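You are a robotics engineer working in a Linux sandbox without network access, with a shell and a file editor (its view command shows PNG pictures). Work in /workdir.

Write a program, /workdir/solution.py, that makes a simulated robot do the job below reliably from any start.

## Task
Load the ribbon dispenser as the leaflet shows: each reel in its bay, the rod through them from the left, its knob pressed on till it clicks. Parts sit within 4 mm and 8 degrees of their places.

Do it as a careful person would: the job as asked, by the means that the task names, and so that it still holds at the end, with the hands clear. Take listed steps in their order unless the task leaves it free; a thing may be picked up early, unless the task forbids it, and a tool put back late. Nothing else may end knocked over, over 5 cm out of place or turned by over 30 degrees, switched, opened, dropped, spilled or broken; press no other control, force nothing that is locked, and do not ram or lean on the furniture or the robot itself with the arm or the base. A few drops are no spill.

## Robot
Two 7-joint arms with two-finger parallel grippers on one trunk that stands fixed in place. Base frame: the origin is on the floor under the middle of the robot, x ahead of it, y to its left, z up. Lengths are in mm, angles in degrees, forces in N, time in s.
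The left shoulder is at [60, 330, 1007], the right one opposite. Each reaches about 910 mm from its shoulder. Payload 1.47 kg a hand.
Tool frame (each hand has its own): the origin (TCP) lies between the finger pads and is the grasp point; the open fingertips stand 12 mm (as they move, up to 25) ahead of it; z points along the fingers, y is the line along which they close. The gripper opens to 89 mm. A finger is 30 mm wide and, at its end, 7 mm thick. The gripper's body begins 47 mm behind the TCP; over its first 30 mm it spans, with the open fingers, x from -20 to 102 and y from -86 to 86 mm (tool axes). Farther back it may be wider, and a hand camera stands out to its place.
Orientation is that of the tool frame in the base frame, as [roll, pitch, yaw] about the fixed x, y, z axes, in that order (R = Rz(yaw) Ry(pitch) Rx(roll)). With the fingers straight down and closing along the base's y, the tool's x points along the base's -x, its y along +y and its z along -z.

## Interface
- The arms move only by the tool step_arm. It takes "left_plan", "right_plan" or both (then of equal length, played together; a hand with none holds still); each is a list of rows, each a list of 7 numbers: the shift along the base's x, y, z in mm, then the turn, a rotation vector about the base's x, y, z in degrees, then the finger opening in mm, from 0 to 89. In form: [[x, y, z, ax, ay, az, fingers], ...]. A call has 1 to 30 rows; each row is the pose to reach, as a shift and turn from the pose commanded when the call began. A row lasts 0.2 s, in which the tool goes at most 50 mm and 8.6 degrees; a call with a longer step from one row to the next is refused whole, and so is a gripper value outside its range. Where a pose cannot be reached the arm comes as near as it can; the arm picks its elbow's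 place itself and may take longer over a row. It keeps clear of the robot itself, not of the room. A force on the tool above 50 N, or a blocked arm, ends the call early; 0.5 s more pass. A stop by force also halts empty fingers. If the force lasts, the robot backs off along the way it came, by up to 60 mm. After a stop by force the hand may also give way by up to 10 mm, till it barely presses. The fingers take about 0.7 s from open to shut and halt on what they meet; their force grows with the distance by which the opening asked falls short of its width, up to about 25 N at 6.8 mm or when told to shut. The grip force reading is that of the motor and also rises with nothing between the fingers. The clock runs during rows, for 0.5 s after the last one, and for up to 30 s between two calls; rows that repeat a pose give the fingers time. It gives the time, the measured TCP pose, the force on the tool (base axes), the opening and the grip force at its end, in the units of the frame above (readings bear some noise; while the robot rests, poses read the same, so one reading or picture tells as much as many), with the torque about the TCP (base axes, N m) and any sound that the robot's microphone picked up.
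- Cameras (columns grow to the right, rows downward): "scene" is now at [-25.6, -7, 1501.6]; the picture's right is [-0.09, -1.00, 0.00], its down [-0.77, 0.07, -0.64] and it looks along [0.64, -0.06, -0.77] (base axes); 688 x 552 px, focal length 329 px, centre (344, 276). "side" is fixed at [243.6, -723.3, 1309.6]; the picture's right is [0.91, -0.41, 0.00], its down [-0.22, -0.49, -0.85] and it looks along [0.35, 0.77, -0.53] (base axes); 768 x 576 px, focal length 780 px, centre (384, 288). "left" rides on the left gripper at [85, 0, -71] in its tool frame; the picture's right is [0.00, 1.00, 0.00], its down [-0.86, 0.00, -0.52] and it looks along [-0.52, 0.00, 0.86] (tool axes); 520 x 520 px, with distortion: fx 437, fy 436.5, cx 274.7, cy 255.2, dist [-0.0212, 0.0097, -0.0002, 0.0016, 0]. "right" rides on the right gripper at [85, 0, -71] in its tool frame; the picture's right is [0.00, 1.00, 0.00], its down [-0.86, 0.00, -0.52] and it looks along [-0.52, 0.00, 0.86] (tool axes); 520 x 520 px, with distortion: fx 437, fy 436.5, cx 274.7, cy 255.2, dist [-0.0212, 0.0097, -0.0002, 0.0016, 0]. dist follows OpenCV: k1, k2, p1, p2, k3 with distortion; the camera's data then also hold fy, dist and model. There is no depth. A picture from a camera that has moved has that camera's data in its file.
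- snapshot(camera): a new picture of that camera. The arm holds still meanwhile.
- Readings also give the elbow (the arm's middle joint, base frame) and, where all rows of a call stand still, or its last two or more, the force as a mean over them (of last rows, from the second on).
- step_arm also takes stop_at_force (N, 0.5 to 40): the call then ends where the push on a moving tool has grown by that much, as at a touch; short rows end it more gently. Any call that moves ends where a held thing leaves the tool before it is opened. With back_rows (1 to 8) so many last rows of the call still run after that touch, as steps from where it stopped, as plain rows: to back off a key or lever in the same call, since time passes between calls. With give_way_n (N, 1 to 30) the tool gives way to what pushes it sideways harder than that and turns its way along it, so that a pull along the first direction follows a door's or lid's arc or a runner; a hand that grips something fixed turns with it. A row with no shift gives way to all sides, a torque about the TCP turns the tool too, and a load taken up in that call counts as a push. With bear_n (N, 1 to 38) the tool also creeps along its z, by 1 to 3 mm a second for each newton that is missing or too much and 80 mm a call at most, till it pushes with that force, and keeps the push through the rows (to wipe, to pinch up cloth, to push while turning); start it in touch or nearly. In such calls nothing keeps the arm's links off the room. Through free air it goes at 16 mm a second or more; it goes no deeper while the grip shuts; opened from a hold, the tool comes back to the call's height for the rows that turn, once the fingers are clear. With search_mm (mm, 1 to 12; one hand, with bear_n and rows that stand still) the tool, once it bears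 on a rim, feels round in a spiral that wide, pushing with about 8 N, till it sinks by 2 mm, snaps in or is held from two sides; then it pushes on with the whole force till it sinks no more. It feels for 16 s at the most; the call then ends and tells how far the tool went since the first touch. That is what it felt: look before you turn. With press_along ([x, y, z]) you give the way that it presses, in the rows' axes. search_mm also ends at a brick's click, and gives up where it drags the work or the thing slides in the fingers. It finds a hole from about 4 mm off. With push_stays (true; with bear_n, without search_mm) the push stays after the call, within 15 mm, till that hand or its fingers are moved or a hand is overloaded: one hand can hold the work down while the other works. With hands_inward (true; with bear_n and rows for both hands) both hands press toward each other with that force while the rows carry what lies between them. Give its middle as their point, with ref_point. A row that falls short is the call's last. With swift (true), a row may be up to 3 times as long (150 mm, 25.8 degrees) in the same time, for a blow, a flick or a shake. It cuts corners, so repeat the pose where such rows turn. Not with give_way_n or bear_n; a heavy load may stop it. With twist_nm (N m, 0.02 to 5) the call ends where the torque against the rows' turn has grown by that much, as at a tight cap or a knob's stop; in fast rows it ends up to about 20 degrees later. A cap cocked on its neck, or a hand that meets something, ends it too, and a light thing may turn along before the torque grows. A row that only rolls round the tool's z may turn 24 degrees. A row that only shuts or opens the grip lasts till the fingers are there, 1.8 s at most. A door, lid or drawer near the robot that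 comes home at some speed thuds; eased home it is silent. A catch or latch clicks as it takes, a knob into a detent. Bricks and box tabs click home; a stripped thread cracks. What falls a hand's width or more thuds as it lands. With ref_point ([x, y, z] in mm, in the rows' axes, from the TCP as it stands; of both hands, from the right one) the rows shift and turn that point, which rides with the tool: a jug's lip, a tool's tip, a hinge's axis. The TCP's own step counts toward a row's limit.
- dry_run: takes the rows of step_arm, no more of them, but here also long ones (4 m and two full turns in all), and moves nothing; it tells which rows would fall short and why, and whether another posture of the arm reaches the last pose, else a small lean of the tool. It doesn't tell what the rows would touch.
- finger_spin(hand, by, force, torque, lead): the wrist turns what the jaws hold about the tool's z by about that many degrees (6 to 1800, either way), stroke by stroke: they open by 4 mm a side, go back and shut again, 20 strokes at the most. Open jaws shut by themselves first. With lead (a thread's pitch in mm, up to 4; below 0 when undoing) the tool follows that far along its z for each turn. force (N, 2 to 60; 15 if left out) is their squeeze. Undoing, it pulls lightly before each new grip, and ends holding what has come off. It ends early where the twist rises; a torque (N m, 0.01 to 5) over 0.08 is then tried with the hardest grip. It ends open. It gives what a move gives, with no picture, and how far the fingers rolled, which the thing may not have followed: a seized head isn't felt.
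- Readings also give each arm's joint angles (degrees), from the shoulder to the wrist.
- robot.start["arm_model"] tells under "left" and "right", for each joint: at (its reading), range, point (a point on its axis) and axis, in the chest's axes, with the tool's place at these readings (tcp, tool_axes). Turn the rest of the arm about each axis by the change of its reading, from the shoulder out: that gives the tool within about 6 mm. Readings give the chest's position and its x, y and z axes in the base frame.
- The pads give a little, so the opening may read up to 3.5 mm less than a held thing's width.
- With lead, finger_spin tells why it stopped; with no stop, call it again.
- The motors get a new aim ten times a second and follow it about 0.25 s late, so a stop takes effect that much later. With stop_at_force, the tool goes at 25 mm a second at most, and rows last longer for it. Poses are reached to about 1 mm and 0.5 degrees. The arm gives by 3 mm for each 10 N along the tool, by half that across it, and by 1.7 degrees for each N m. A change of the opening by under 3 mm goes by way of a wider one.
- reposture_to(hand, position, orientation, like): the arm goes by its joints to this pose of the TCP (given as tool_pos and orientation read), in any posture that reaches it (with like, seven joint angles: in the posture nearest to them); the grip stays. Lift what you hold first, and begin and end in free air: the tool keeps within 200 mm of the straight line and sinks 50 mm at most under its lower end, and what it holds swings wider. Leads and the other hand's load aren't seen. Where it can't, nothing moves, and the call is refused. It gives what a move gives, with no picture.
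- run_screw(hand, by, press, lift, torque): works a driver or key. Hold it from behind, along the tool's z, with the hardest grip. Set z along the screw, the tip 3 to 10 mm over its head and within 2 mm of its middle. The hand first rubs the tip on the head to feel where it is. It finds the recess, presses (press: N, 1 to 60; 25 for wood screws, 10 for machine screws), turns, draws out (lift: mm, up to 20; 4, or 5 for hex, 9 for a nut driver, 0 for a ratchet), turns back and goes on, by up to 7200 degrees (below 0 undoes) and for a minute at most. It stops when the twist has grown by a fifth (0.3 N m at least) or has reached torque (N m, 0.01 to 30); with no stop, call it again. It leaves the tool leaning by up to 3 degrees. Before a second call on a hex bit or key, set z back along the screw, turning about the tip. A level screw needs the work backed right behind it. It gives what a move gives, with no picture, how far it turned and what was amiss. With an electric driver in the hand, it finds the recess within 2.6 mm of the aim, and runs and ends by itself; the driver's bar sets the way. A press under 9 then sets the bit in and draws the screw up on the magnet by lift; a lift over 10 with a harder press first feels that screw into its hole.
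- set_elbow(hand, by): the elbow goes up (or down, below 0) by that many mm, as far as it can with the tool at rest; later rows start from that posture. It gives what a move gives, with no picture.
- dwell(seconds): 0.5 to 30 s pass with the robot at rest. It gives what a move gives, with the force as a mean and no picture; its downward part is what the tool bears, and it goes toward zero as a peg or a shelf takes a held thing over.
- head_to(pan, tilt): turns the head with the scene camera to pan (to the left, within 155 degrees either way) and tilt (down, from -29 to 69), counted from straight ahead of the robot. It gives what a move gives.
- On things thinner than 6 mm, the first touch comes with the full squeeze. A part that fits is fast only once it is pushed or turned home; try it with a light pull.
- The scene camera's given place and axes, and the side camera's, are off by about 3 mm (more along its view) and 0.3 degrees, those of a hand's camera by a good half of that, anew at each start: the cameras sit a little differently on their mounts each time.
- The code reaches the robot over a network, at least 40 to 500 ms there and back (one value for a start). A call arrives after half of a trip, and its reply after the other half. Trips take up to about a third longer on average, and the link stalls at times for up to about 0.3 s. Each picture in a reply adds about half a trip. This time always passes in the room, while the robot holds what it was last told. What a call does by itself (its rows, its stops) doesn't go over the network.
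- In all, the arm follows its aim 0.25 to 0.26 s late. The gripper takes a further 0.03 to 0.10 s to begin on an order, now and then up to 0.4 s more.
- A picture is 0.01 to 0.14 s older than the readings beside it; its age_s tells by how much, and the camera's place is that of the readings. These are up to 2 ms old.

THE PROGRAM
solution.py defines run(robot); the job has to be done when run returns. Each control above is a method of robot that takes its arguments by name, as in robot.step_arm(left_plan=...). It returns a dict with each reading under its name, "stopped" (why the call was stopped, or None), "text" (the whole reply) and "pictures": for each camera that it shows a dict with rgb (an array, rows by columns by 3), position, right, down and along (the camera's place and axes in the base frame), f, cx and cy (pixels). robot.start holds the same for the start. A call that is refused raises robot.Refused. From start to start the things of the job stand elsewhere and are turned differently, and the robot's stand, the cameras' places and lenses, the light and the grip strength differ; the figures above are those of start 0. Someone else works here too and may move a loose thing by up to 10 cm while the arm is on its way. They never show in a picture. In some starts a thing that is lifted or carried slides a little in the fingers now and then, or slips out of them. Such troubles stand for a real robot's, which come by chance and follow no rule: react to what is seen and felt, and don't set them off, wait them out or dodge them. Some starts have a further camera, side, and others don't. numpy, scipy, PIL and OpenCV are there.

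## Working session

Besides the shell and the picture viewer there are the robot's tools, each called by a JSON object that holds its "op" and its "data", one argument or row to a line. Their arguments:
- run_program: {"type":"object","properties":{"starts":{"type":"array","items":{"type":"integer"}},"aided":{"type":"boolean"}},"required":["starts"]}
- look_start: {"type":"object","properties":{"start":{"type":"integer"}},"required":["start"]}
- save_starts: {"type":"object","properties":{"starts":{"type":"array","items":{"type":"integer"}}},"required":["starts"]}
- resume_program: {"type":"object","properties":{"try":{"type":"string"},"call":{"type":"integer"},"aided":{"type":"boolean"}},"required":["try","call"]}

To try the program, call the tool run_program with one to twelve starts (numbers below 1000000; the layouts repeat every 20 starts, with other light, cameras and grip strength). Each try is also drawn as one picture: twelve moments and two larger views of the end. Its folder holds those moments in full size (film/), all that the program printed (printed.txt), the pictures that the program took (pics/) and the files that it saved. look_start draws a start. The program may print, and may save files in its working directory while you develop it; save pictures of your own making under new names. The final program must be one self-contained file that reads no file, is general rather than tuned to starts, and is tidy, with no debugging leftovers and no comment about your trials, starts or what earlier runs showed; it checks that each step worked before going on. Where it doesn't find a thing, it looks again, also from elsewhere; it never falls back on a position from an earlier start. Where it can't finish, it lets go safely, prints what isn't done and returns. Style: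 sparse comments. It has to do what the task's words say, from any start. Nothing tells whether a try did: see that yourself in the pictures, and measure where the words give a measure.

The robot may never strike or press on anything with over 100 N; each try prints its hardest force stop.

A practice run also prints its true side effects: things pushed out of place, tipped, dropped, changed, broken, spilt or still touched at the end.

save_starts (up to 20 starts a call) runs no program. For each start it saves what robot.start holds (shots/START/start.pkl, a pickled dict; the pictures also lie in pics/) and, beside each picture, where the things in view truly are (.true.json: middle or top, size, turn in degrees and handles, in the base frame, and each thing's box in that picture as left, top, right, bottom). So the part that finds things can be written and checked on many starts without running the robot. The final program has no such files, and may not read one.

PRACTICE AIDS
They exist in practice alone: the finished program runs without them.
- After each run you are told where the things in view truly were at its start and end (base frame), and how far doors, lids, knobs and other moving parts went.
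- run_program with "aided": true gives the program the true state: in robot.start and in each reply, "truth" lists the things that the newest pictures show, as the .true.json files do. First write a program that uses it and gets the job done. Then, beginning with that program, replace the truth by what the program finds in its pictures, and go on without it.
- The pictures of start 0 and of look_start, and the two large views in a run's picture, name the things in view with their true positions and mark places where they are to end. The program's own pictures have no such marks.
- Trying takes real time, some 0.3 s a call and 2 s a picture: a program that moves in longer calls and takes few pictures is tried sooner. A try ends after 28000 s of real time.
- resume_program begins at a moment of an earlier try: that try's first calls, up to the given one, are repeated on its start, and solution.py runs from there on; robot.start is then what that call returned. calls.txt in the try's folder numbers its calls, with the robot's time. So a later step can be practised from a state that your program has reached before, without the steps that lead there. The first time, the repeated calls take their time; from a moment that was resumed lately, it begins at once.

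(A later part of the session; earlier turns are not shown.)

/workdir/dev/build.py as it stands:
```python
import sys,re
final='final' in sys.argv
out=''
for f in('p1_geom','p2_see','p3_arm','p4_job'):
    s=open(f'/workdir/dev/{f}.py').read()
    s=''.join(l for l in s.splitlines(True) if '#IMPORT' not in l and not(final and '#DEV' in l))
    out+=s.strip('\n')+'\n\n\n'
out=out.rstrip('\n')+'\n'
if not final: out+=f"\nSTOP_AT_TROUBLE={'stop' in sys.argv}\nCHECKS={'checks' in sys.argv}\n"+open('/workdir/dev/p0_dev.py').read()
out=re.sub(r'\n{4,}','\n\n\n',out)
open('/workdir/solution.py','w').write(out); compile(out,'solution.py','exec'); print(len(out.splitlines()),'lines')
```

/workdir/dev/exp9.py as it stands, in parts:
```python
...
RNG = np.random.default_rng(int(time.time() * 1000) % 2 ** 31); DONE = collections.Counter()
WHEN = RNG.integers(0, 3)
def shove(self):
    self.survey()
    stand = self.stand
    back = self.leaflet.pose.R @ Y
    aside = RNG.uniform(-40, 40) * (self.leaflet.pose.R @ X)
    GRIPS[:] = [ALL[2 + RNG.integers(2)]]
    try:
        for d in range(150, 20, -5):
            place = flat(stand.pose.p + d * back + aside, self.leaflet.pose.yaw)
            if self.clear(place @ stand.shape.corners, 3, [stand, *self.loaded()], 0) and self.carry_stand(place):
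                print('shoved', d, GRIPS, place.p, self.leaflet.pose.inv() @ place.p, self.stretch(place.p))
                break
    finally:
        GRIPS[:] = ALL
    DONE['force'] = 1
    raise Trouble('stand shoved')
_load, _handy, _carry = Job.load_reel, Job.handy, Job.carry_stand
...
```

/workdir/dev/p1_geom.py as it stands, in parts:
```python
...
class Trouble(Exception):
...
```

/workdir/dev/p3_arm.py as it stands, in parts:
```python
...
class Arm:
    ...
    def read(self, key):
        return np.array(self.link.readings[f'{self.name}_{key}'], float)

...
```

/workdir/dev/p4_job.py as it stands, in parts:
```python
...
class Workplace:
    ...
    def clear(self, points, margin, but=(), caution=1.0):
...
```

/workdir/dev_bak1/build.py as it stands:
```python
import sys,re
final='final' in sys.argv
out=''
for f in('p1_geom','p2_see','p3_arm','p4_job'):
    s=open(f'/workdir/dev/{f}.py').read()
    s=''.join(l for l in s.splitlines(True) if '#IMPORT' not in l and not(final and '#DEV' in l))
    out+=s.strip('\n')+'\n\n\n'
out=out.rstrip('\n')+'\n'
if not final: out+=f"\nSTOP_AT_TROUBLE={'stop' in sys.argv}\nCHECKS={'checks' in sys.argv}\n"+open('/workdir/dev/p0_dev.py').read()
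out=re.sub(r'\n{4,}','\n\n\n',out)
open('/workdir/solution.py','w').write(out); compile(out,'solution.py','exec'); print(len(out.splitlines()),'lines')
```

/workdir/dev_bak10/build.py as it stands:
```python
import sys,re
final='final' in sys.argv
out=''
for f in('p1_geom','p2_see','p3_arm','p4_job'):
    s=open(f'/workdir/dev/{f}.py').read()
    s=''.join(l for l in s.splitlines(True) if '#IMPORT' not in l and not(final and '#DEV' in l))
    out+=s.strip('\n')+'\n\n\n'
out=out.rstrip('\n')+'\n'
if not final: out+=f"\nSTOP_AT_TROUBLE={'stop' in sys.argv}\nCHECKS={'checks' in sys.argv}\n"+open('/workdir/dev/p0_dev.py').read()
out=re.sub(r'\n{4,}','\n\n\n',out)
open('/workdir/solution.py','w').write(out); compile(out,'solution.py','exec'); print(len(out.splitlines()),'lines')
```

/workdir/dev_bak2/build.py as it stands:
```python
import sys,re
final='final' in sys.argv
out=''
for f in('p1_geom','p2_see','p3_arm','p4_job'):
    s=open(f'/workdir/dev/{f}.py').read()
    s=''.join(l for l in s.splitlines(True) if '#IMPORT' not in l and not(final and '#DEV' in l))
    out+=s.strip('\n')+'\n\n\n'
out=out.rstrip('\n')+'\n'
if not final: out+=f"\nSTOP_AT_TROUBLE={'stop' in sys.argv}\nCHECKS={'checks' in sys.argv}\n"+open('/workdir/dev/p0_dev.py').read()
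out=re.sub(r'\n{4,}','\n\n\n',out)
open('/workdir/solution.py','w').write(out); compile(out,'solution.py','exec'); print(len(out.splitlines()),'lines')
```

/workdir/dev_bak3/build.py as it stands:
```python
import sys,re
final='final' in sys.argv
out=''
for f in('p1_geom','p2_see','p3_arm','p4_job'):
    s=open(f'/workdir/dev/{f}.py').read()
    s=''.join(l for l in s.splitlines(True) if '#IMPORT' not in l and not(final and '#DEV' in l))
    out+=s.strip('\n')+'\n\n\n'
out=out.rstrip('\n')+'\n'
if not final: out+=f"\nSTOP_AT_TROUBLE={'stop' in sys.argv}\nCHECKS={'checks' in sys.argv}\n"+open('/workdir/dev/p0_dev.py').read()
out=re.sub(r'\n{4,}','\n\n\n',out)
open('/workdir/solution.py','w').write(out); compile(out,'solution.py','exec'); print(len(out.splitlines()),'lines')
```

{"op": "run_program", "data": {
  "starts": [8014,8003,8006,8009,8011],
  "aided": true
}}

```text
start 8014: the program ran to its end; ended at 731 s after 349 calls; force stops 0; side effects: none; picture: runs/051_start8014/film.png
truly, at the start (base frame, mm): ribbon dispenser stand middle [600.0, -90.0, 774.0], turned 111.0 degrees; satin ribbon reel middle [628.0, -339.0, 777.0], turned -173.0 degrees; satin ribbon reel middle [560.0, -348.0, 777.0], turned -173.0 degrees; satin ribbon reel middle [685.0, -332.0, 777.0], turned -173.0 degrees; dispenser rod middle [613.0, 206.0, 766.0], turned -73.0 degrees; rod knob middle [653.0, 149.0, 764.0], turned 72.0 degrees; spool cradle middle [616.0, -340.0, 752.0], turned 7.0 degrees; rod rest middle [639.0, 195.0, 753.0], turned -105.0 degrees
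truly, at the end (base frame, mm): ribbon dispenser stand middle [606.0, -21.0, 774.0], turned -90.0 degrees; satin ribbon reel middle [607.0, 13.0, 789.0], turned 0.0 degrees; satin ribbon reel middle [607.0, -18.0, 789.0], turned 0.0 degrees; satin ribbon reel middle [606.0, -52.0, 789.0], turned 0.0 degrees; dispenser rod middle [607.0, -18.0, 791.0], turned 0.0 degrees; rod knob middle [606.0, -89.0, 791.0], turned 0.0 degrees; letter peg middle [470.0, 430.0, 767.0], turned -90.0 degrees; letter peg middle [525.0, 430.0, 767.0], turned -90.0 degrees; letter rack middle [525.0, 430.0, 750.0], turned -90.0 degrees; letter peg middle [580.0, 430.0, 767.0], turned -90.0 degrees; peg holder middle [525.0, 615.0, 758.0], turned -90.0 degrees; spool cradle middle [616.0, -341.0, 752.0], turned 7.0 degrees; stamp handle middle [625.0, 615.0, 790.0], turned -90.0 degrees; handle rest middle [625.0, 615.0, 749.0], turned -90.0 degrees
While loading the red reel: stand shoved.
The dispenser is loaded.

start 8003: the program ran to its end; ended at 683 s after 353 calls; force stops 0; side effects: none; picture: runs/051_start8003/film.png
truly, at the start (base frame, mm): ribbon dispenser stand middle [702.0, 37.0, 774.0], turned 73.0 degrees; satin ribbon reel middle [679.0, -148.0, 777.0], turned -180.0 degrees; satin ribbon reel middle [610.0, -148.0, 777.0], turned -180.0 degrees; satin ribbon reel middle [736.0, -148.0, 777.0], turned -180.0 degrees; dispenser rod middle [667.0, 273.0, 766.0], turned -35.0 degrees; rod knob middle [734.0, 252.0, 764.0], turned 110.0 degrees; letter peg middle [520.0, 530.0, 767.0], turned -90.0 degrees
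truly, at the end (base frame, mm): ribbon dispenser stand middle [631.0, -2.0, 774.0], turned -90.0 degrees; satin ribbon reel middle [631.0, 32.0, 789.0], turned 0.0 degrees; satin ribbon reel middle [631.0, 2.0, 789.0], turned 0.0 degrees; satin ribbon reel middle [631.0, -33.0, 789.0], turned 0.0 degrees; dispenser rod middle [631.0, 3.0, 791.0], turned 0.0 degrees; rod knob middle [631.0, -69.0, 791.0], turned -180.0 degrees; letter peg middle [520.0, 530.0, 767.0], turned -90.0 degrees; letter peg middle [575.0, 530.0, 767.0], turned -90.0 degrees; letter rack middle [575.0, 530.0, 750.0], turned -90.0 degrees; letter peg middle [630.0, 530.0, 767.0], turned -90.0 degrees
While loading the purple reel: stand shoved.
The dispenser is loaded.

start 8006: the program ran to its end; ended at 737 s after 344 calls; force stops 0; side effects: none; picture: runs/051_start8006/film.png
truly, at the start (base frame, mm): ribbon dispenser stand middle [639.0, -53.0, 774.0], turned 54.0 degrees; satin ribbon reel middle [636.0, -210.0, 777.0], turned -169.0 degrees; satin ribbon reel middle [569.0, -224.0, 777.0], turned -169.0 degrees; satin ribbon reel middle [692.0, -199.0, 777.0], turned -169.0 degrees; dispenser rod middle [601.0, 211.0, 766.0], turned -73.0 degrees; rod knob middle [641.0, 153.0, 764.0], turned 72.0 degrees; rod rest middle [627.0, 200.0, 753.0], turned -106.0 degrees; letter peg middle [470.0, 430.0, 767.0], turned -90.0 degrees; letter peg middle [525.0, 430.0, 767.0], turned -90.0 degrees; letter rack middle [525.0, 430.0, 750.0], turned -90.0 degrees; letter peg middle [580.0, 430.0, 767.0], turned -90.0 degrees; spool cradle middle [625.0, -213.0, 752.0], turned 11.0 degrees
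truly, at the end (base frame, mm): ribbon dispenser stand middle [605.0, -20.0, 774.0], turned -90.0 degrees; satin ribbon reel middle [606.0, 14.0, 789.0], turned 0.0 degrees; satin ribbon reel middle [606.0, -17.0, 789.0], turned 0.0 degrees; satin ribbon reel middle [605.0, -51.0, 789.0], turned 0.0 degrees; dispenser rod middle [606.0, -17.0, 791.0], turned 0.0 degrees; rod knob middle [605.0, -88.0, 791.0], turned 0.0 degrees; letter peg middle [470.0, 430.0, 767.0], turned -90.0 degrees; letter peg middle [525.0, 430.0, 767.0], turned -90.0 degrees; letter rack middle [525.0, 430.0, 750.0], turned -90.0 degrees; letter peg middle [580.0, 430.0, 767.0], turned -90.0 degrees; peg holder middle [525.0, 615.0, 758.0], turned -90.0 degrees; stamp handle middle [625.0, 615.0, 790.0], turned -90.0 degrees; handle rest middle [625.0, 615.0, 749.0], turned -90.0 degrees; spool cradle middle [625.0, -213.0, 752.0], turned 11.0 degrees
While loading the red reel: stand shoved.
The dispenser is loaded.

start 8009: the program ran to its end; ended at 1171 s after 518 calls; force stops 0; side effects: none; picture: runs/051_start8009/film.png
truly, at the start (base frame, mm): ribbon dispenser stand middle [596.0, -70.0, 774.0], turned -5.0 degrees; satin ribbon reel middle [600.0, -243.0, 777.0], turned -176.0 degrees; satin ribbon reel middle [531.0, -248.0, 777.0], turned -176.0 degrees; satin ribbon reel middle [657.0, -239.0, 777.0], turned -176.0 degrees; dispenser rod middle [577.0, 221.0, 766.0], turned -55.0 degrees; rod knob middle [633.0, 178.0, 764.0], turned 89.0 degrees; rod rest middle [606.0, 218.0, 753.0], turned -88.0 degrees; spool cradle middle [588.0, -244.0, 752.0], turned 4.0 degrees; leaflet middle [794.0, -45.0, 873.0], turned -90.0 degrees; letter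 peg middle [420.0, 480.0, 767.0], turned -90.0 degrees; letter peg middle [475.0, 480.0, 767.0], turned -90.0 degrees; letter peg middle [530.0, 480.0, 767.0], turned -90.0 degrees; letter rack middle [475.0, 480.0, 750.0], turned -90.0 degrees
truly, at the end (base frame, mm): ribbon dispenser stand middle [582.0, -57.0, 774.0], turned -90.0 degrees; satin ribbon reel middle [582.0, -22.0, 789.0], turned 180.0 degrees; satin ribbon reel middle [582.0, -53.0, 789.0], turned -180.0 degrees; satin ribbon reel middle [582.0, -87.0, 789.0], turned -180.0 degrees; dispenser rod middle [582.0, -53.0, 791.0], turned 180.0 degrees; rod knob middle [582.0, -124.0, 791.0], turned 180.0 degrees; letter peg middle [420.0, 480.0, 767.0], turned -90.0 degrees; letter peg middle [475.0, 480.0, 767.0], turned -90.0 degrees; letter rack middle [475.0, 480.0, 750.0], turned -90.0 degrees; letter peg middle [530.0, 480.0, 767.0], turned -90.0 degrees; peg holder middle [475.0, 665.0, 758.0], turned -90.0 degrees; stamp handle middle [575.0, 665.0, 790.0], turned -90.0 degrees; spool cradle middle [588.0, -244.0, 752.0], turned 4.0 degrees; handle rest middle [575.0, 665.0, 749.0], turned -90.0 degrees; rod rest middle [606.0, 218.0, 753.0], turned -88.0 degrees
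While loading the red reel: stand shoved.
While loading the red reel: the red reel slipped out of the fingers.
While loading the purple reel: the purple reel met something over its bay.
While threading the rod: the rod slipped out of the fingers.
While pressing the knob on: the knob slipped out of the fingers.
The dispenser is loaded.

start 8011: the program ran to its end; ended at 775 s after 353 calls; force stops 0; side effects: none; picture: runs/051_start8011/film.png
truly, at the start (base frame, mm): ribbon dispenser stand middle [575.0, -163.0, 774.0], turned -32.0 degrees; satin ribbon reel middle [585.0, -344.0, 777.0], turned 175.0 degrees; satin ribbon reel middle [516.0, -338.0, 777.0], turned 175.0 degrees; satin ribbon reel middle [642.0, -349.0, 777.0], turned 175.0 degrees; dispenser rod middle [558.0, 178.0, 766.0], turned -56.0 degrees; rod knob middle [613.0, 134.0, 764.0], turned 89.0 degrees; spool cradle middle [573.0, -343.0, 752.0], turned -5.0 degrees; rod rest middle [586.0, 175.0, 753.0], turned -89.0 degrees; letter peg middle [420.0, 430.0, 767.0], turned -90.0 degrees; letter peg middle [475.0, 430.0, 767.0], turned -90.0 degrees; leaflet middle [794.0, -95.0, 873.0], turned -90.0 degrees; letter peg middle [530.0, 430.0, 767.0], turned -90.0 degrees; letter rack middle [475.0, 430.0, 750.0], turned -90.0 degrees
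truly, at the end (base frame, mm): ribbon dispenser stand middle [570.0, -73.0, 774.0], turned -90.0 degrees; satin ribbon reel middle [570.0, -39.0, 789.0], turned 180.0 degrees; satin ribbon reel middle [570.0, -70.0, 789.0], turned 180.0 degrees; satin ribbon reel middle [570.0, -104.0, 789.0], turned 180.0 degrees; dispenser rod middle [570.0, -70.0, 791.0], turned 180.0 degrees; rod knob middle [570.0, -141.0, 791.0], turned 180.0 degrees; letter peg middle [420.0, 430.0, 767.0], turned -90.0 degrees; letter peg middle [475.0, 430.0, 767.0], turned -90.0 degrees; letter rack middle [475.0, 430.0, 750.0], turned -90.0 degrees; letter peg middle [530.0, 430.0, 767.0], turned -90.0 degrees; peg holder middle [475.0, 615.0, 758.0], turned -90.0 degrees; spool cradle middle [573.0, -343.0, 752.0], turned -5.0 degrees; stamp handle middle [575.0, 615.0, 790.0], turned -90.0 degrees; handle rest middle [575.0, 615.0, 749.0], turned -90.0 degrees
While loading the red reel: stand shoved.
The dispenser is loaded.
```

```bash
cd /workdir; for s in 8014 8003 8006 8009 8011; do echo == $s; cat runs/051_start$s/printed.txt; done; ls runs/051_start8014 | head -20; grep -n "TROUBLE" -B3 -A3 runs/051_start8014/log.txt | cut -c1-200
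```

```text
== 8014
While loading the red reel: stand shoved.
The dispenser is loaded.
== 8003
While loading the purple reel: stand shoved.
The dispenser is loaded.
== 8006
While loading the red reel: stand shoved.
The dispenser is loaded.
== 8009
While loading the red reel: stand shoved.
While loading the red reel: the red reel slipped out of the fingers.
While loading the purple reel: the purple reel met something over its bay.
While threading the rod: the rod slipped out of the fingers.
While pressing the knob on: the knob slipped out of the fingers.
The dispenser is loaded.
== 8011
While loading the red reel: stand shoved.
The dispenser is loaded.
calls.txt
film
film.png
log.txt
o007_001_leaflet_leaflet.jpg
o012_002_track_stand.jpg
o012_003_search_stand.jpg
o015_004_track_stand.jpg
o018_005_track_stand.jpg
o018_006_calibrate_stand.jpg
o018_007_calibrate_stand.jpg
o023_008_track_stand.jpg
o023_room.png
o026_009_track_stand.jpg
o042_010_track_stand.jpg
o045_011_track_stand.jpg
o045_012_search_stand.jpg
o048_013_track_stand.jpg
o048_014_search_stand.jpg
o048_015_calibrate_stand.jpg
67-  53 None snapshot scene {'taken': ''} cpu 15
68-track stand [604.66 -24.56 740.  ] yaw -89.95 pitch -0.00 match [0.7]  ([605.0, -25.0, 774.0], -90.0, 0)
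69-align 0.6983228071634855 [ 0.17  0.12 -0.  ] [ 3.57 -1.91  1.5 ]
70:TROUBLE stand shoved
71-  54 138.3 left n3 [ 0.   0.1  0.5  0.1 -0.1  0.  89. ]  -> [350.2, 430.3, 1029.8] F [0.16, -0.04, -0.19] gap 89.0 J [  1 137 -90]  
72-  55 139.8 right n3 [ 0.1  0.4  0.1  0.   0.1 -0.  79. ]  -> [350.1, -429.1, 1030.0] F [-0.09, 0.16, 0.0] gap 78.6 J [  1 137 -89]  
73-  56 144.9 right n21 [ 232.6  432.9 -138.5   -0.6   -0.3   59.9   89. ]  -> [583.2, 3.5, 892.8] F [-0.16, 0.36, 0.16] gap 88.8 J [ 25  84 -88]  
```

```bash
cd /workdir/dev; python - <<'E'
s=open('exp9.py').read()
s=s.replace("self.clear(place @ stand.shape.corners, 3,","self.clear((place + 3 * Z) @ stand.shape.corners, 6,")
s=s.replace("        shove(self)\n    _load(self, reel)","        shove(self)\n    if DONE['shove']:\n        self.misses = 9\n        raise Trouble('practice over')\n    _load(self, reel)")
s=s.replace("WHEN = RNG.integers(0, 3)","WHEN = RNG.integers(0, 2)")
open('exp9.py','w').write(s)
E
python exp9.py
```

```text
1790 lines
```

{"op": "run_program", "data": {
  "starts": [8014,8003,8006,8011],
  "aided": true
}}

```text
start 8014: the program ran to its end; ended at 265 s after 114 calls; force stops 0; side effects: none; picture: runs/052_start8014/film.png
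truly, at the start (base frame, mm): ribbon dispenser stand middle [600.0, -90.0, 774.0], turned 111.0 degrees; satin ribbon reel middle [628.0, -339.0, 777.0], turned -173.0 degrees; satin ribbon reel middle [560.0, -348.0, 777.0], turned -173.0 degrees; satin ribbon reel middle [685.0, -332.0, 777.0], turned -173.0 degrees; dispenser rod middle [613.0, 206.0, 766.0], turned -73.0 degrees; rod knob middle [653.0, 149.0, 764.0], turned 72.0 degrees; spool cradle middle [616.0, -340.0, 752.0], turned 7.0 degrees; rod rest middle [639.0, 195.0, 753.0], turned -105.0 degrees
truly, at the end (base frame, mm): ribbon dispenser stand middle [605.0, -38.0, 774.0], turned -92.0 degrees; satin ribbon reel middle [606.0, -3.0, 789.0], turned -2.0 degrees; satin ribbon reel middle [560.0, -348.0, 777.0], turned -76.0 degrees; satin ribbon reel middle [685.0, -332.0, 777.0], turned -81.0 degrees; dispenser rod middle [613.0, 206.0, 766.0], turned -73.0 degrees; rod knob middle [653.0, 149.0, 764.0], turned 72.0 degrees; letter peg middle [470.0, 430.0, 767.0], turned -90.0 degrees; letter peg middle [525.0, 430.0, 767.0], turned -90.0 degrees; letter rack middle [525.0, 430.0, 750.0], turned -90.0 degrees; letter peg middle [580.0, 430.0, 767.0], turned -90.0 degrees; peg holder middle [525.0, 615.0, 758.0], turned -90.0 degrees; spool cradle middle [616.0, -340.0, 752.0], turned 7.0 degrees; stamp handle middle [625.0, 615.0, 790.0], turned -90.0 degrees; handle rest middle [625.0, 615.0, 749.0], turned -90.0 degrees
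While loading the pink reel: the stand slipped out of the fingers.
While loading the pink reel: practice over.
Stopped, since practice over. Not done: loading the pink reel, loading the purple reel, threading the rod, pressing the knob on.

start 8003: the program ran to its end; ended at 212 s after 96 calls; force stops 0; side effects: none; picture: runs/052_start8003/film.png
truly, at the start (base frame, mm): ribbon dispenser stand middle [702.0, 37.0, 774.0], turned 73.0 degrees; satin ribbon reel middle [679.0, -148.0, 777.0], turned -180.0 degrees; satin ribbon reel middle [610.0, -148.0, 777.0], turned -180.0 degrees; satin ribbon reel middle [736.0, -148.0, 777.0], turned -180.0 degrees; dispenser rod middle [667.0, 273.0, 766.0], turned -35.0 degrees; rod knob middle [734.0, 252.0, 764.0], turned 110.0 degrees; letter peg middle [520.0, 530.0, 767.0], turned -90.0 degrees
truly, at the end (base frame, mm): ribbon dispenser stand middle [629.0, -1.0, 774.0], turned -90.0 degrees; satin ribbon reel middle [679.0, -148.0, 777.0], turned -180.0 degrees; satin ribbon reel middle [610.0, -148.0, 777.0], turned -180.0 degrees; satin ribbon reel middle [736.0, -148.0, 777.0], turned -180.0 degrees; dispenser rod middle [667.0, 273.0, 766.0], turned -35.0 degrees; rod knob middle [734.0, 252.0, 764.0], turned 110.0 degrees; letter peg middle [520.0, 530.0, 767.0], turned -90.0 degrees; letter peg middle [575.0, 530.0, 767.0], turned -90.0 degrees; letter rack middle [575.0, 530.0, 750.0], turned -90.0 degrees; letter peg middle [630.0, 530.0, 767.0], turned -90.0 degrees
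shoved 90 [(76, 0.2, -22)] [720.39 -16.99 740.  ] [ 21.45 -79.61   0.  ] 746.0510340623911
While loading the red reel: stand shoved.
While loading the red reel: practice over.
Stopped, since practice over. Not done: loading the red reel, loading the pink reel, loading the purple reel, threading the rod, pressing the knob on.

start 8006: the program ran to its end; ended at 243 s after 98 calls; force stops 0; side effects: none; picture: runs/052_start8006/film.png
truly, at the start (base frame, mm): ribbon dispenser stand middle [639.0, -53.0, 774.0], turned 54.0 degrees; satin ribbon reel middle [636.0, -210.0, 777.0], turned -169.0 degrees; satin ribbon reel middle [569.0, -224.0, 777.0], turned -169.0 degrees; satin ribbon reel middle [692.0, -199.0, 777.0], turned -169.0 degrees; dispenser rod middle [601.0, 211.0, 766.0], turned -73.0 degrees; rod knob middle [641.0, 153.0, 764.0], turned 72.0 degrees; rod rest middle [627.0, 200.0, 753.0], turned -106.0 degrees; letter peg middle [470.0, 430.0, 767.0], turned -90.0 degrees; letter peg middle [525.0, 430.0, 767.0], turned -90.0 degrees; letter rack middle [525.0, 430.0, 750.0], turned -90.0 degrees; letter peg middle [580.0, 430.0, 767.0], turned -90.0 degrees; spool cradle middle [625.0, -213.0, 752.0], turned 11.0 degrees
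truly, at the end (base frame, mm): ribbon dispenser stand middle [606.0, -20.0, 774.0], turned -90.0 degrees; satin ribbon reel middle [636.0, -210.0, 777.0], turned -169.0 degrees; satin ribbon reel middle [569.0, -224.0, 777.0], turned -169.0 degrees; satin ribbon reel middle [692.0, -199.0, 777.0], turned -169.0 degrees; dispenser rod middle [601.0, 211.0, 766.0], turned -73.0 degrees; rod knob middle [641.0, 153.0, 764.0], turned 72.0 degrees; letter peg middle [470.0, 430.0, 767.0], turned -90.0 degrees; letter peg middle [525.0, 430.0, 767.0], turned -90.0 degrees; letter rack middle [525.0, 430.0, 750.0], turned -90.0 degrees; letter peg middle [580.0, 430.0, 767.0], turned -90.0 degrees; peg holder middle [525.0, 615.0, 758.0], turned -90.0 degrees; stamp handle middle [625.0, 615.0, 790.0], turned -90.0 degrees; handle rest middle [625.0, 615.0, 749.0], turned -90.0 degrees; spool cradle middle [625.0, -213.0, 752.0], turned 11.0 degrees
shoved 85 [(76, 0.2, -22)] [689.92  16.72 740.  ] [-112.91  -54.83    0.  ] 719.003090274143
While loading the red reel: stand shoved.
While loading the red reel: practice over.
Stopped, since practice over. Not done: loading the red reel, loading the pink reel, loading the purple reel, threading the rod, pressing the knob on.

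start 8011: the program ran to its end; ended at 208 s after 90 calls; force stops 0; side effects: none; picture: runs/052_start8011/film.png
truly, at the start (base frame, mm): ribbon dispenser stand middle [575.0, -163.0, 774.0], turned -32.0 degrees; satin ribbon reel middle [585.0, -344.0, 777.0], turned 175.0 degrees; satin ribbon reel middle [516.0, -338.0, 777.0], turned 175.0 degrees; satin ribbon reel middle [642.0, -349.0, 777.0], turned 175.0 degrees; dispenser rod middle [558.0, 178.0, 766.0], turned -56.0 degrees; rod knob middle [613.0, 134.0, 764.0], turned 89.0 degrees; spool cradle middle [573.0, -343.0, 752.0], turned -5.0 degrees; rod rest middle [586.0, 175.0, 753.0], turned -89.0 degrees; letter peg middle [420.0, 430.0, 767.0], turned -90.0 degrees; letter peg middle [475.0, 430.0, 767.0], turned -90.0 degrees; leaflet middle [794.0, -95.0, 873.0], turned -90.0 degrees; letter peg middle [530.0, 430.0, 767.0], turned -90.0 degrees; letter rack middle [475.0, 430.0, 750.0], turned -90.0 degrees
truly, at the end (base frame, mm): ribbon dispenser stand middle [583.0, -57.0, 774.0], turned -90.0 degrees; satin ribbon reel middle [585.0, -344.0, 777.0], turned 175.0 degrees; satin ribbon reel middle [516.0, -338.0, 777.0], turned 175.0 degrees; satin ribbon reel middle [642.0, -349.0, 777.0], turned 175.0 degrees; dispenser rod middle [558.0, 178.0, 766.0], turned -56.0 degrees; rod knob middle [613.0, 134.0, 764.0], turned 89.0 degrees; letter peg middle [420.0, 430.0, 767.0], turned -90.0 degrees; letter peg middle [475.0, 430.0, 767.0], turned -90.0 degrees; letter rack middle [475.0, 430.0, 750.0], turned -90.0 degrees; letter peg middle [530.0, 430.0, 767.0], turned -90.0 degrees; peg holder middle [475.0, 615.0, 758.0], turned -90.0 degrees; spool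 cradle middle [573.0, -343.0, 752.0], turned -5.0 degrees; stamp handle middle [575.0, 615.0, 790.0], turned -90.0 degrees; handle rest middle [575.0, 615.0, 749.0], turned -90.0 degrees
shoved 75 [(76, 0.2, 22)] [644.95 -64.72 740.  ] [-46.53 -53.22  -0.  ] 705.6181275668571
While loading the red reel: stand shoved.
While loading the red reel: practice over.
Stopped, since practice over. Not done: loading the red reel, loading the pink reel, loading the purple reel, threading the rod, pressing the knob on.
```

```bash
cd /workdir; grep -n "TROUBLE the stand slipped" -B14 -A3 runs/052_start8014/log.txt | cut -c1-260; echo; grep -n "TROUBLE stand shoved" -B12 -A42 runs/052_start8011/log.txt | cut -c1-200
```

```text
116-track red reel [604.69  12.3  789.14] yaw -90.36 pitch 0.04 match [0.57] ('local', array([-35.38,  -0.02,  49.14]), array([57.3 , -0.01,  0.04])) ([605.0, 12.0, 789.0], 0.0, 90)
117-verify 0.0 red reel [604.69  12.3  789.14] yaw -90.36 pitch 0.04 match [0.57] ('local', array([-35.38,  -0.02,  49.14]), array([57.3 , -0.01,  0.04])) ([605.0, 12.0, 789.0], 0.0, 90)
118-  94 223.9 right n21 [-231.1 -433.8  138.6    0.8    0.1  -60.    89. ]  -> [347.7, -430.0, 1031.8] F [-0.36, -0.1, -0.18] gap 88.8 J [ -2 137 -88]  
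119-  96 None snapshot scene {'taken': ''} cpu 19
120-track stand [604.37 -23.15 740.  ] yaw -89.86 pitch -0.00 match [0.71]  ([604.0, -23.0, 774.0], -90.0, 0)
121-align 0.7097638820206974 [ 0.12  0.07 -0.  ] [ 3.92 -1.86  1.46]
122-  97 230.7 right n20 [ 255.5  384.9 -172.9    0.    -0.1   19.6   76. ]  -> [603.9, -45.5, 857.4] F [0.01, 0.31, 0.1] gap 75.3 J [ 20  88 -54]  
123-  99 None snapshot right {'taken': ''} cpu 19
124-track stand [604.91 -23.38 740.  ] yaw -90.32 pitch -0.00 match [0.48]  ([604.0, -23.0, 774.0], -90.0, 0)
125-  100 234.2 right n4 [  0.7  -0.1 -39.7  -0.   -0.1   0.1  76. ]  -> [605.3, -45.7, 816.7] F [0.07, 0.19, 0.28] gap 75.3 J [ 19  90 -54]  
126-  101 236.8 right n9 [  0.   0. -35.   0.   0.   0.  76.] 5 -> [605.3, -45.1, 782.4] F [-0.3, -0.2, 0.2] gap 75.3 J [ 18  90 -53]  
127-  102 238.7 right n3 [0. 0. 0. 0. 0. 0. 0.]  -> [604.9, -45.7, 782.7] F [-0.44, -0.14, 0.38] gap 59.9 J [ 18  90 -53]  
128-  103 241.2 right n11 [ 89.4 -23.9  75.5   0.    0.1  -0.    0. ]  -> [658.1, -60.9, 856.9] F [-0.1, -1.6, -1.4] gap 0.2 J [ 18  73 -58] stopped in row 9 (right hand): the held thing left the tool; the commanded pose is now the measured one {'stopped in ro
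129-  105 244.7 right n3 [ 0.  0.  0.  0.  0.  0. 79.]  -> [657.6, -58.2, 858.4] F [-0.04, -0.22, 0.24] gap 78.8 J [ 18  73 -58]  
130:TROUBLE the stand slipped out of the fingers
131-  106 246.1 left n3 [ 0.2  0.3  0.1  0.   0.   0.  89. ]  -> [350.1, 430.4, 1030.0] F [-0.3, 0.08, 0.0] gap 89.0 J [  1 137 -90]  
132-  107 247.5 right n3 [-0.5  2.7  1.5  0.2 -0.1  0.1 79. ]  -> [656.5, -55.0, 859.5] F [-0.02, 0.15, 0.26] gap 78.8 J [ 18  73 -58]  
133-  108 250.4 right n10 [-22.1  49.8  32.9  -0.8  -0.   40.   89. ]  -> [635.5, -6.5, 892.9] F [0.09, 0.39, 0.07] gap 88.6 J [ 26  68 -91]  

65-  53 132.2 right n18 [ 220.9  335.3 -171.7    0.1    0.1   20.2   76. ]  -> [569.7, -95.0, 858.1] F [0.27, 0.33, 0.02] gap 75.2 J [  7 104 -63]  
66-  55 None snapshot right {'taken': ''} cpu 14
67-track stand [569.57 -71.87 740.  ] yaw -89.69 pitch -0.00 match [0.49]  ([570.0, -72.0, 774.0], -90.0, 0)
68-  56 135.9 right n4 [ -0.2   0.8 -40.1   0.1   0.    0.3  76. ]  -> [569.7, -93.0, 818.0] F [-0.04, 0.2, -0.05] gap 75.2 J [  6 105 -62]  
69-  57 138.6 right n9 [  0.   0. -35.   0.   0.   0.  76.] 5 -> [570.0, -94.1, 782.5] F [-0.2, -0.7, -0.1] gap 75.2 J [  6 106 -62]  
70-  58 140.5 right n3 [0. 0. 0. 0. 0. 0. 0.]  -> [570.2, -94.3, 782.8] F [-0.13, -0.2, 0.5] gap 60.0 J [  6 106 -62]  
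71-  59 142.8 right n7 [75.6  6.7  8.   0.1 -0.   0.7  0. ]  -> [646.7, -86.7, 790.6] F [0.08, 0.33, -3.98] gap 60.0 J [  6  84 -66]  
72-  60 144.2 right n3 [ 0.  0. -4.  0.  0.  0.  0.] 3.0 -> [646.6, -86.9, 787.2] F [0.3, 0.0, -3.6] gap 60.0 J [  6  84 -66]  
73-  61 147.2 right n16 [ 0.  0. -9.  0.  0.  0.  0.] 1.8 -> [646.0, -87.3, 782.9] F [1.1, 0.7, -2.7] gap 60.0 J [  6  84 -66] stopped in row 11 (right hand): the force on the tool changed by as much 
74-  63 150.1 right n3 [ 0.  -0.1  0.  -0.   0.1  0.   0. ]  -> [645.9, -87.4, 782.9] F [0.63, 0.73, -3.08] gap 60.0 J [  6  84 -66]  
75-  64 151.8 right n3 [ 0.  0.  0.  0.  0.  0. 80.]  -> [645.9, -87.4, 782.9] F [-0.11, 0.17, -0.46] gap 79.2 J [  6  84 -66]  
76-  65 153.7 right n5 [ 0.   0.  68.1  0.  -0.   0.  80. ]  -> [645.7, -86.9, 852.2] F [0.26, -0.38, 0.02] gap 80.1 J [  7  82 -66]  
77:TROUBLE stand shoved
78-  66 155.2 left n3 [-0.2  0.3  0.3  0.  -0.1  0.  89. ]  -> [349.1, 430.1, 1029.8] F [-0.17, -0.05, 0.27] gap 88.7 J [  1 137 -90]  
79-  67 156.7 right n3 [-0.1  0.2  0.3 -0.   0.   0.  80. ]  -> [645.7, -86.9, 852.0] F [0.03, 0.06, 0.19] gap 80.1 J [  7  82 -66]  
80-  68 159.7 right n10 [-24.1  49.4  39.3  -1.   -0.3  39.   89. ]  -> [622.0, -37.5, 889.4] F [0.27, -0.21, 0.07] gap 89.3 J [ 15  80 -96]  
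81-  70 None snapshot right {'taken': ''} cpu 14
82-track stand [645.5  -65.45 740.  ] yaw -89.18 pitch -0.00 match [0.5]  ([646.0, -66.0, 774.0], -89.0, 0)
83-likeliest [0.52 0.35 0.38 0.52]
84-  71 168.3 right n20 [-271.8 -392.5  139.7    0.8    0.2  -59.9   89. ]  -> [349.8, -429.3, 1031.0] F [0.08, 0.11, 0.05] gap 89.3 J [ -6 137 -85]  
85-  73 None snapshot scene {'taken': ''} cpu 16
86-track stand [647.36 -65.33 740.  ] yaw -89.48 pitch 0.00 match [0.63]  ([646.0, -66.0, 774.0], -89.0, 0)
87-align 0.6304685907437152 [-1.86 -0.12 -0.  ] [-6.59  6.72 -5.26]
88-  74 175.4 right n20 [ 295.6  364.2 -172.5    0.    -0.1   20.9   76. ]  -> [645.1, -65.8, 858.0] F [0.25, -0.08, -0.39] gap 75.6 J [ 13  78 -61]  
89-  76 None snapshot right {'taken': ''} cpu 16
90-track stand [645.69 -65.4  740.  ] yaw -89.06 pitch -0.00 match [0.52]  ([646.0, -66.0, 774.0], -89.0, 0)
91-  77 179.1 right n4 [  0.4   0.2 -40.    0.    0.1   0.1  76. ]  -> [646.3, -65.0, 818.8] F [0.48, 0.17, 0.06] gap 75.6 J [ 13  80 -61]  
92-  78 181.9 right n9 [  0.   0. -35.   0.   0.   0.  76.] 5 -> [646.0, -65.6, 782.3] F [-0.5, -0.1, 0.1] gap 75.6 J [ 12  81 -60]  
93-  79 183.5 right n3 [0. 0. 0. 0. 0. 0. 0.]  -> [645.5, -65.6, 782.1] F [-0.19, -0.09, 0.44] gap 59.9 J [ 12  81 -60]  
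94-  80 185.6 right n6 [-64.    9.2   7.6   0.    0.1  -0.9   0. ]  -> [581.6, -57.0, 790.4] F [-0.01, 0.33, -3.86] gap 59.9 J [ 14  98 -56]  
95-  81 187.1 right n3 [ 0.  0. -4.  0.  0.  0.  0.] 3.0 -> [581.8, -55.9, 786.3] F [-0.3, -1.0, -3.5] gap 59.9 J [ 13  98 -56]  
96-  82 189.9 right n16 [ 0.  0. -9.  0.  0.  0.  0.] 1.8 -> [582.4, -56.6, 782.2] F [-0.2, 1.5, -3.2] gap 59.9 J [ 13  98 -56] stopped in row 10 (right hand): the force on the tool changed by as much
97-  84 192.8 right n3 [ 0.  -0.2  0.   0.   0.   0.   0. ]  -> [582.4, -56.8, 782.2] F [-0.03, 0.04, -3.12] gap 59.9 J [ 13  98 -56]  
98-  85 194.5 right n3 [ 0.  0.  0.  0.  0.  0. 79.]  -> [582.0, -56.8, 782.5] F [-0.07, -0.04, -0.45] gap 78.9 J [ 13  98 -56]  
99-  86 196.3 right n5 [ 0.   0.  68.8 -0.   0.   0.  79. ]  -> [582.5, -56.1, 852.1] F [-0.32, -0.11, 0.05] gap 78.9 J [ 15  96 -57]  
100-  87 199.3 right n10 [-23.3  27.2  39.7  -0.7  -0.2  39.7  89. ]  -> [558.2, -30.4, 890.8] F [-0.11, -0.04, 0.19] gap 88.6 J [ 23  96 -90]  
101-  89 None snapshot right {'taken': ''} cpu 16
102-track stand [582.57 -56.67 740.  ] yaw -89.80 pitch -0.00 match [0.51]  ([583.0, -57.0, 774.0], -90.0, 0)
103-likeliest [0.51 0.51 0.51 0.51]
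104-TROUBLE practice over
105-  90 207.5 right n19 [-208.7 -400.2  139.     0.9    0.1  -60.    89. ]  -> [349.6, -430.6, 1030.3] F [0.05, -0.24, -0.1] gap 88.6 J [ -3 137 -88]  
```

```bash
cd /workdir; python dev/build.py final; awk 'length>120' solution.py | wc -l; grep -n -i "dev_\|#DEV\|truth\|open(\|imwrite" solution.py; python -m pyflakes solution.py 2>&1 | head; mkdir -p dev_bak14; cp dev/p*.py dev_bak14/; cp solution.py dev_bak14/final_v9.py; md5sum solution.py; sed -n 1,40p solution.py
```

```text
1715 lines
0
python3.13: No module named pyflakes
582fff9993d3fe5d54f3689b01b7f426  solution.py
"""Loads the ribbon dispenser: three reels into their bays, the rod from the left, then the knob."""
import collections
import contextlib
import functools
import itertools

import cv2
import numpy as np
from scipy.spatial import ConvexHull
from scipy.spatial.transform import Rotation

X, Y, Z = np.eye(3)
TABLE, TABLE_TINT, CELL = 740.0, (-0.12, -0.105), 4
GRID = np.arange(330, 900, CELL), np.arange(-600, 500, CELL)

# The stand's x runs from its left wall to its right one; the x of a round part is its axis.
WALL, HOLE, SEAT = 54.5, 52.0, 49.5
REEL, KNOB, SHAFT = 27.0, 11.0, 4.0
SHOULDER, TIP = 12.0, 138.5
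HOME = TIP - SHOULDER

# Where fingers close on a part: the middle along its axis, half the length they may cover, and their gap.
Hold = collections.namedtuple('Hold', 'x span width by_ends')


class Trouble(Exception):
    pass


# A useless picture can also upset the arithmetic on it.
FAULTS = Trouble, ValueError, ArithmeticError, LookupError, cv2.error


def turn(v):
    return cv2.Rodrigues(np.radians(np.asarray(v, float)))[0]


def angles(R):
    return Rotation.from_matrix(R).as_rotvec(degrees=True)
```

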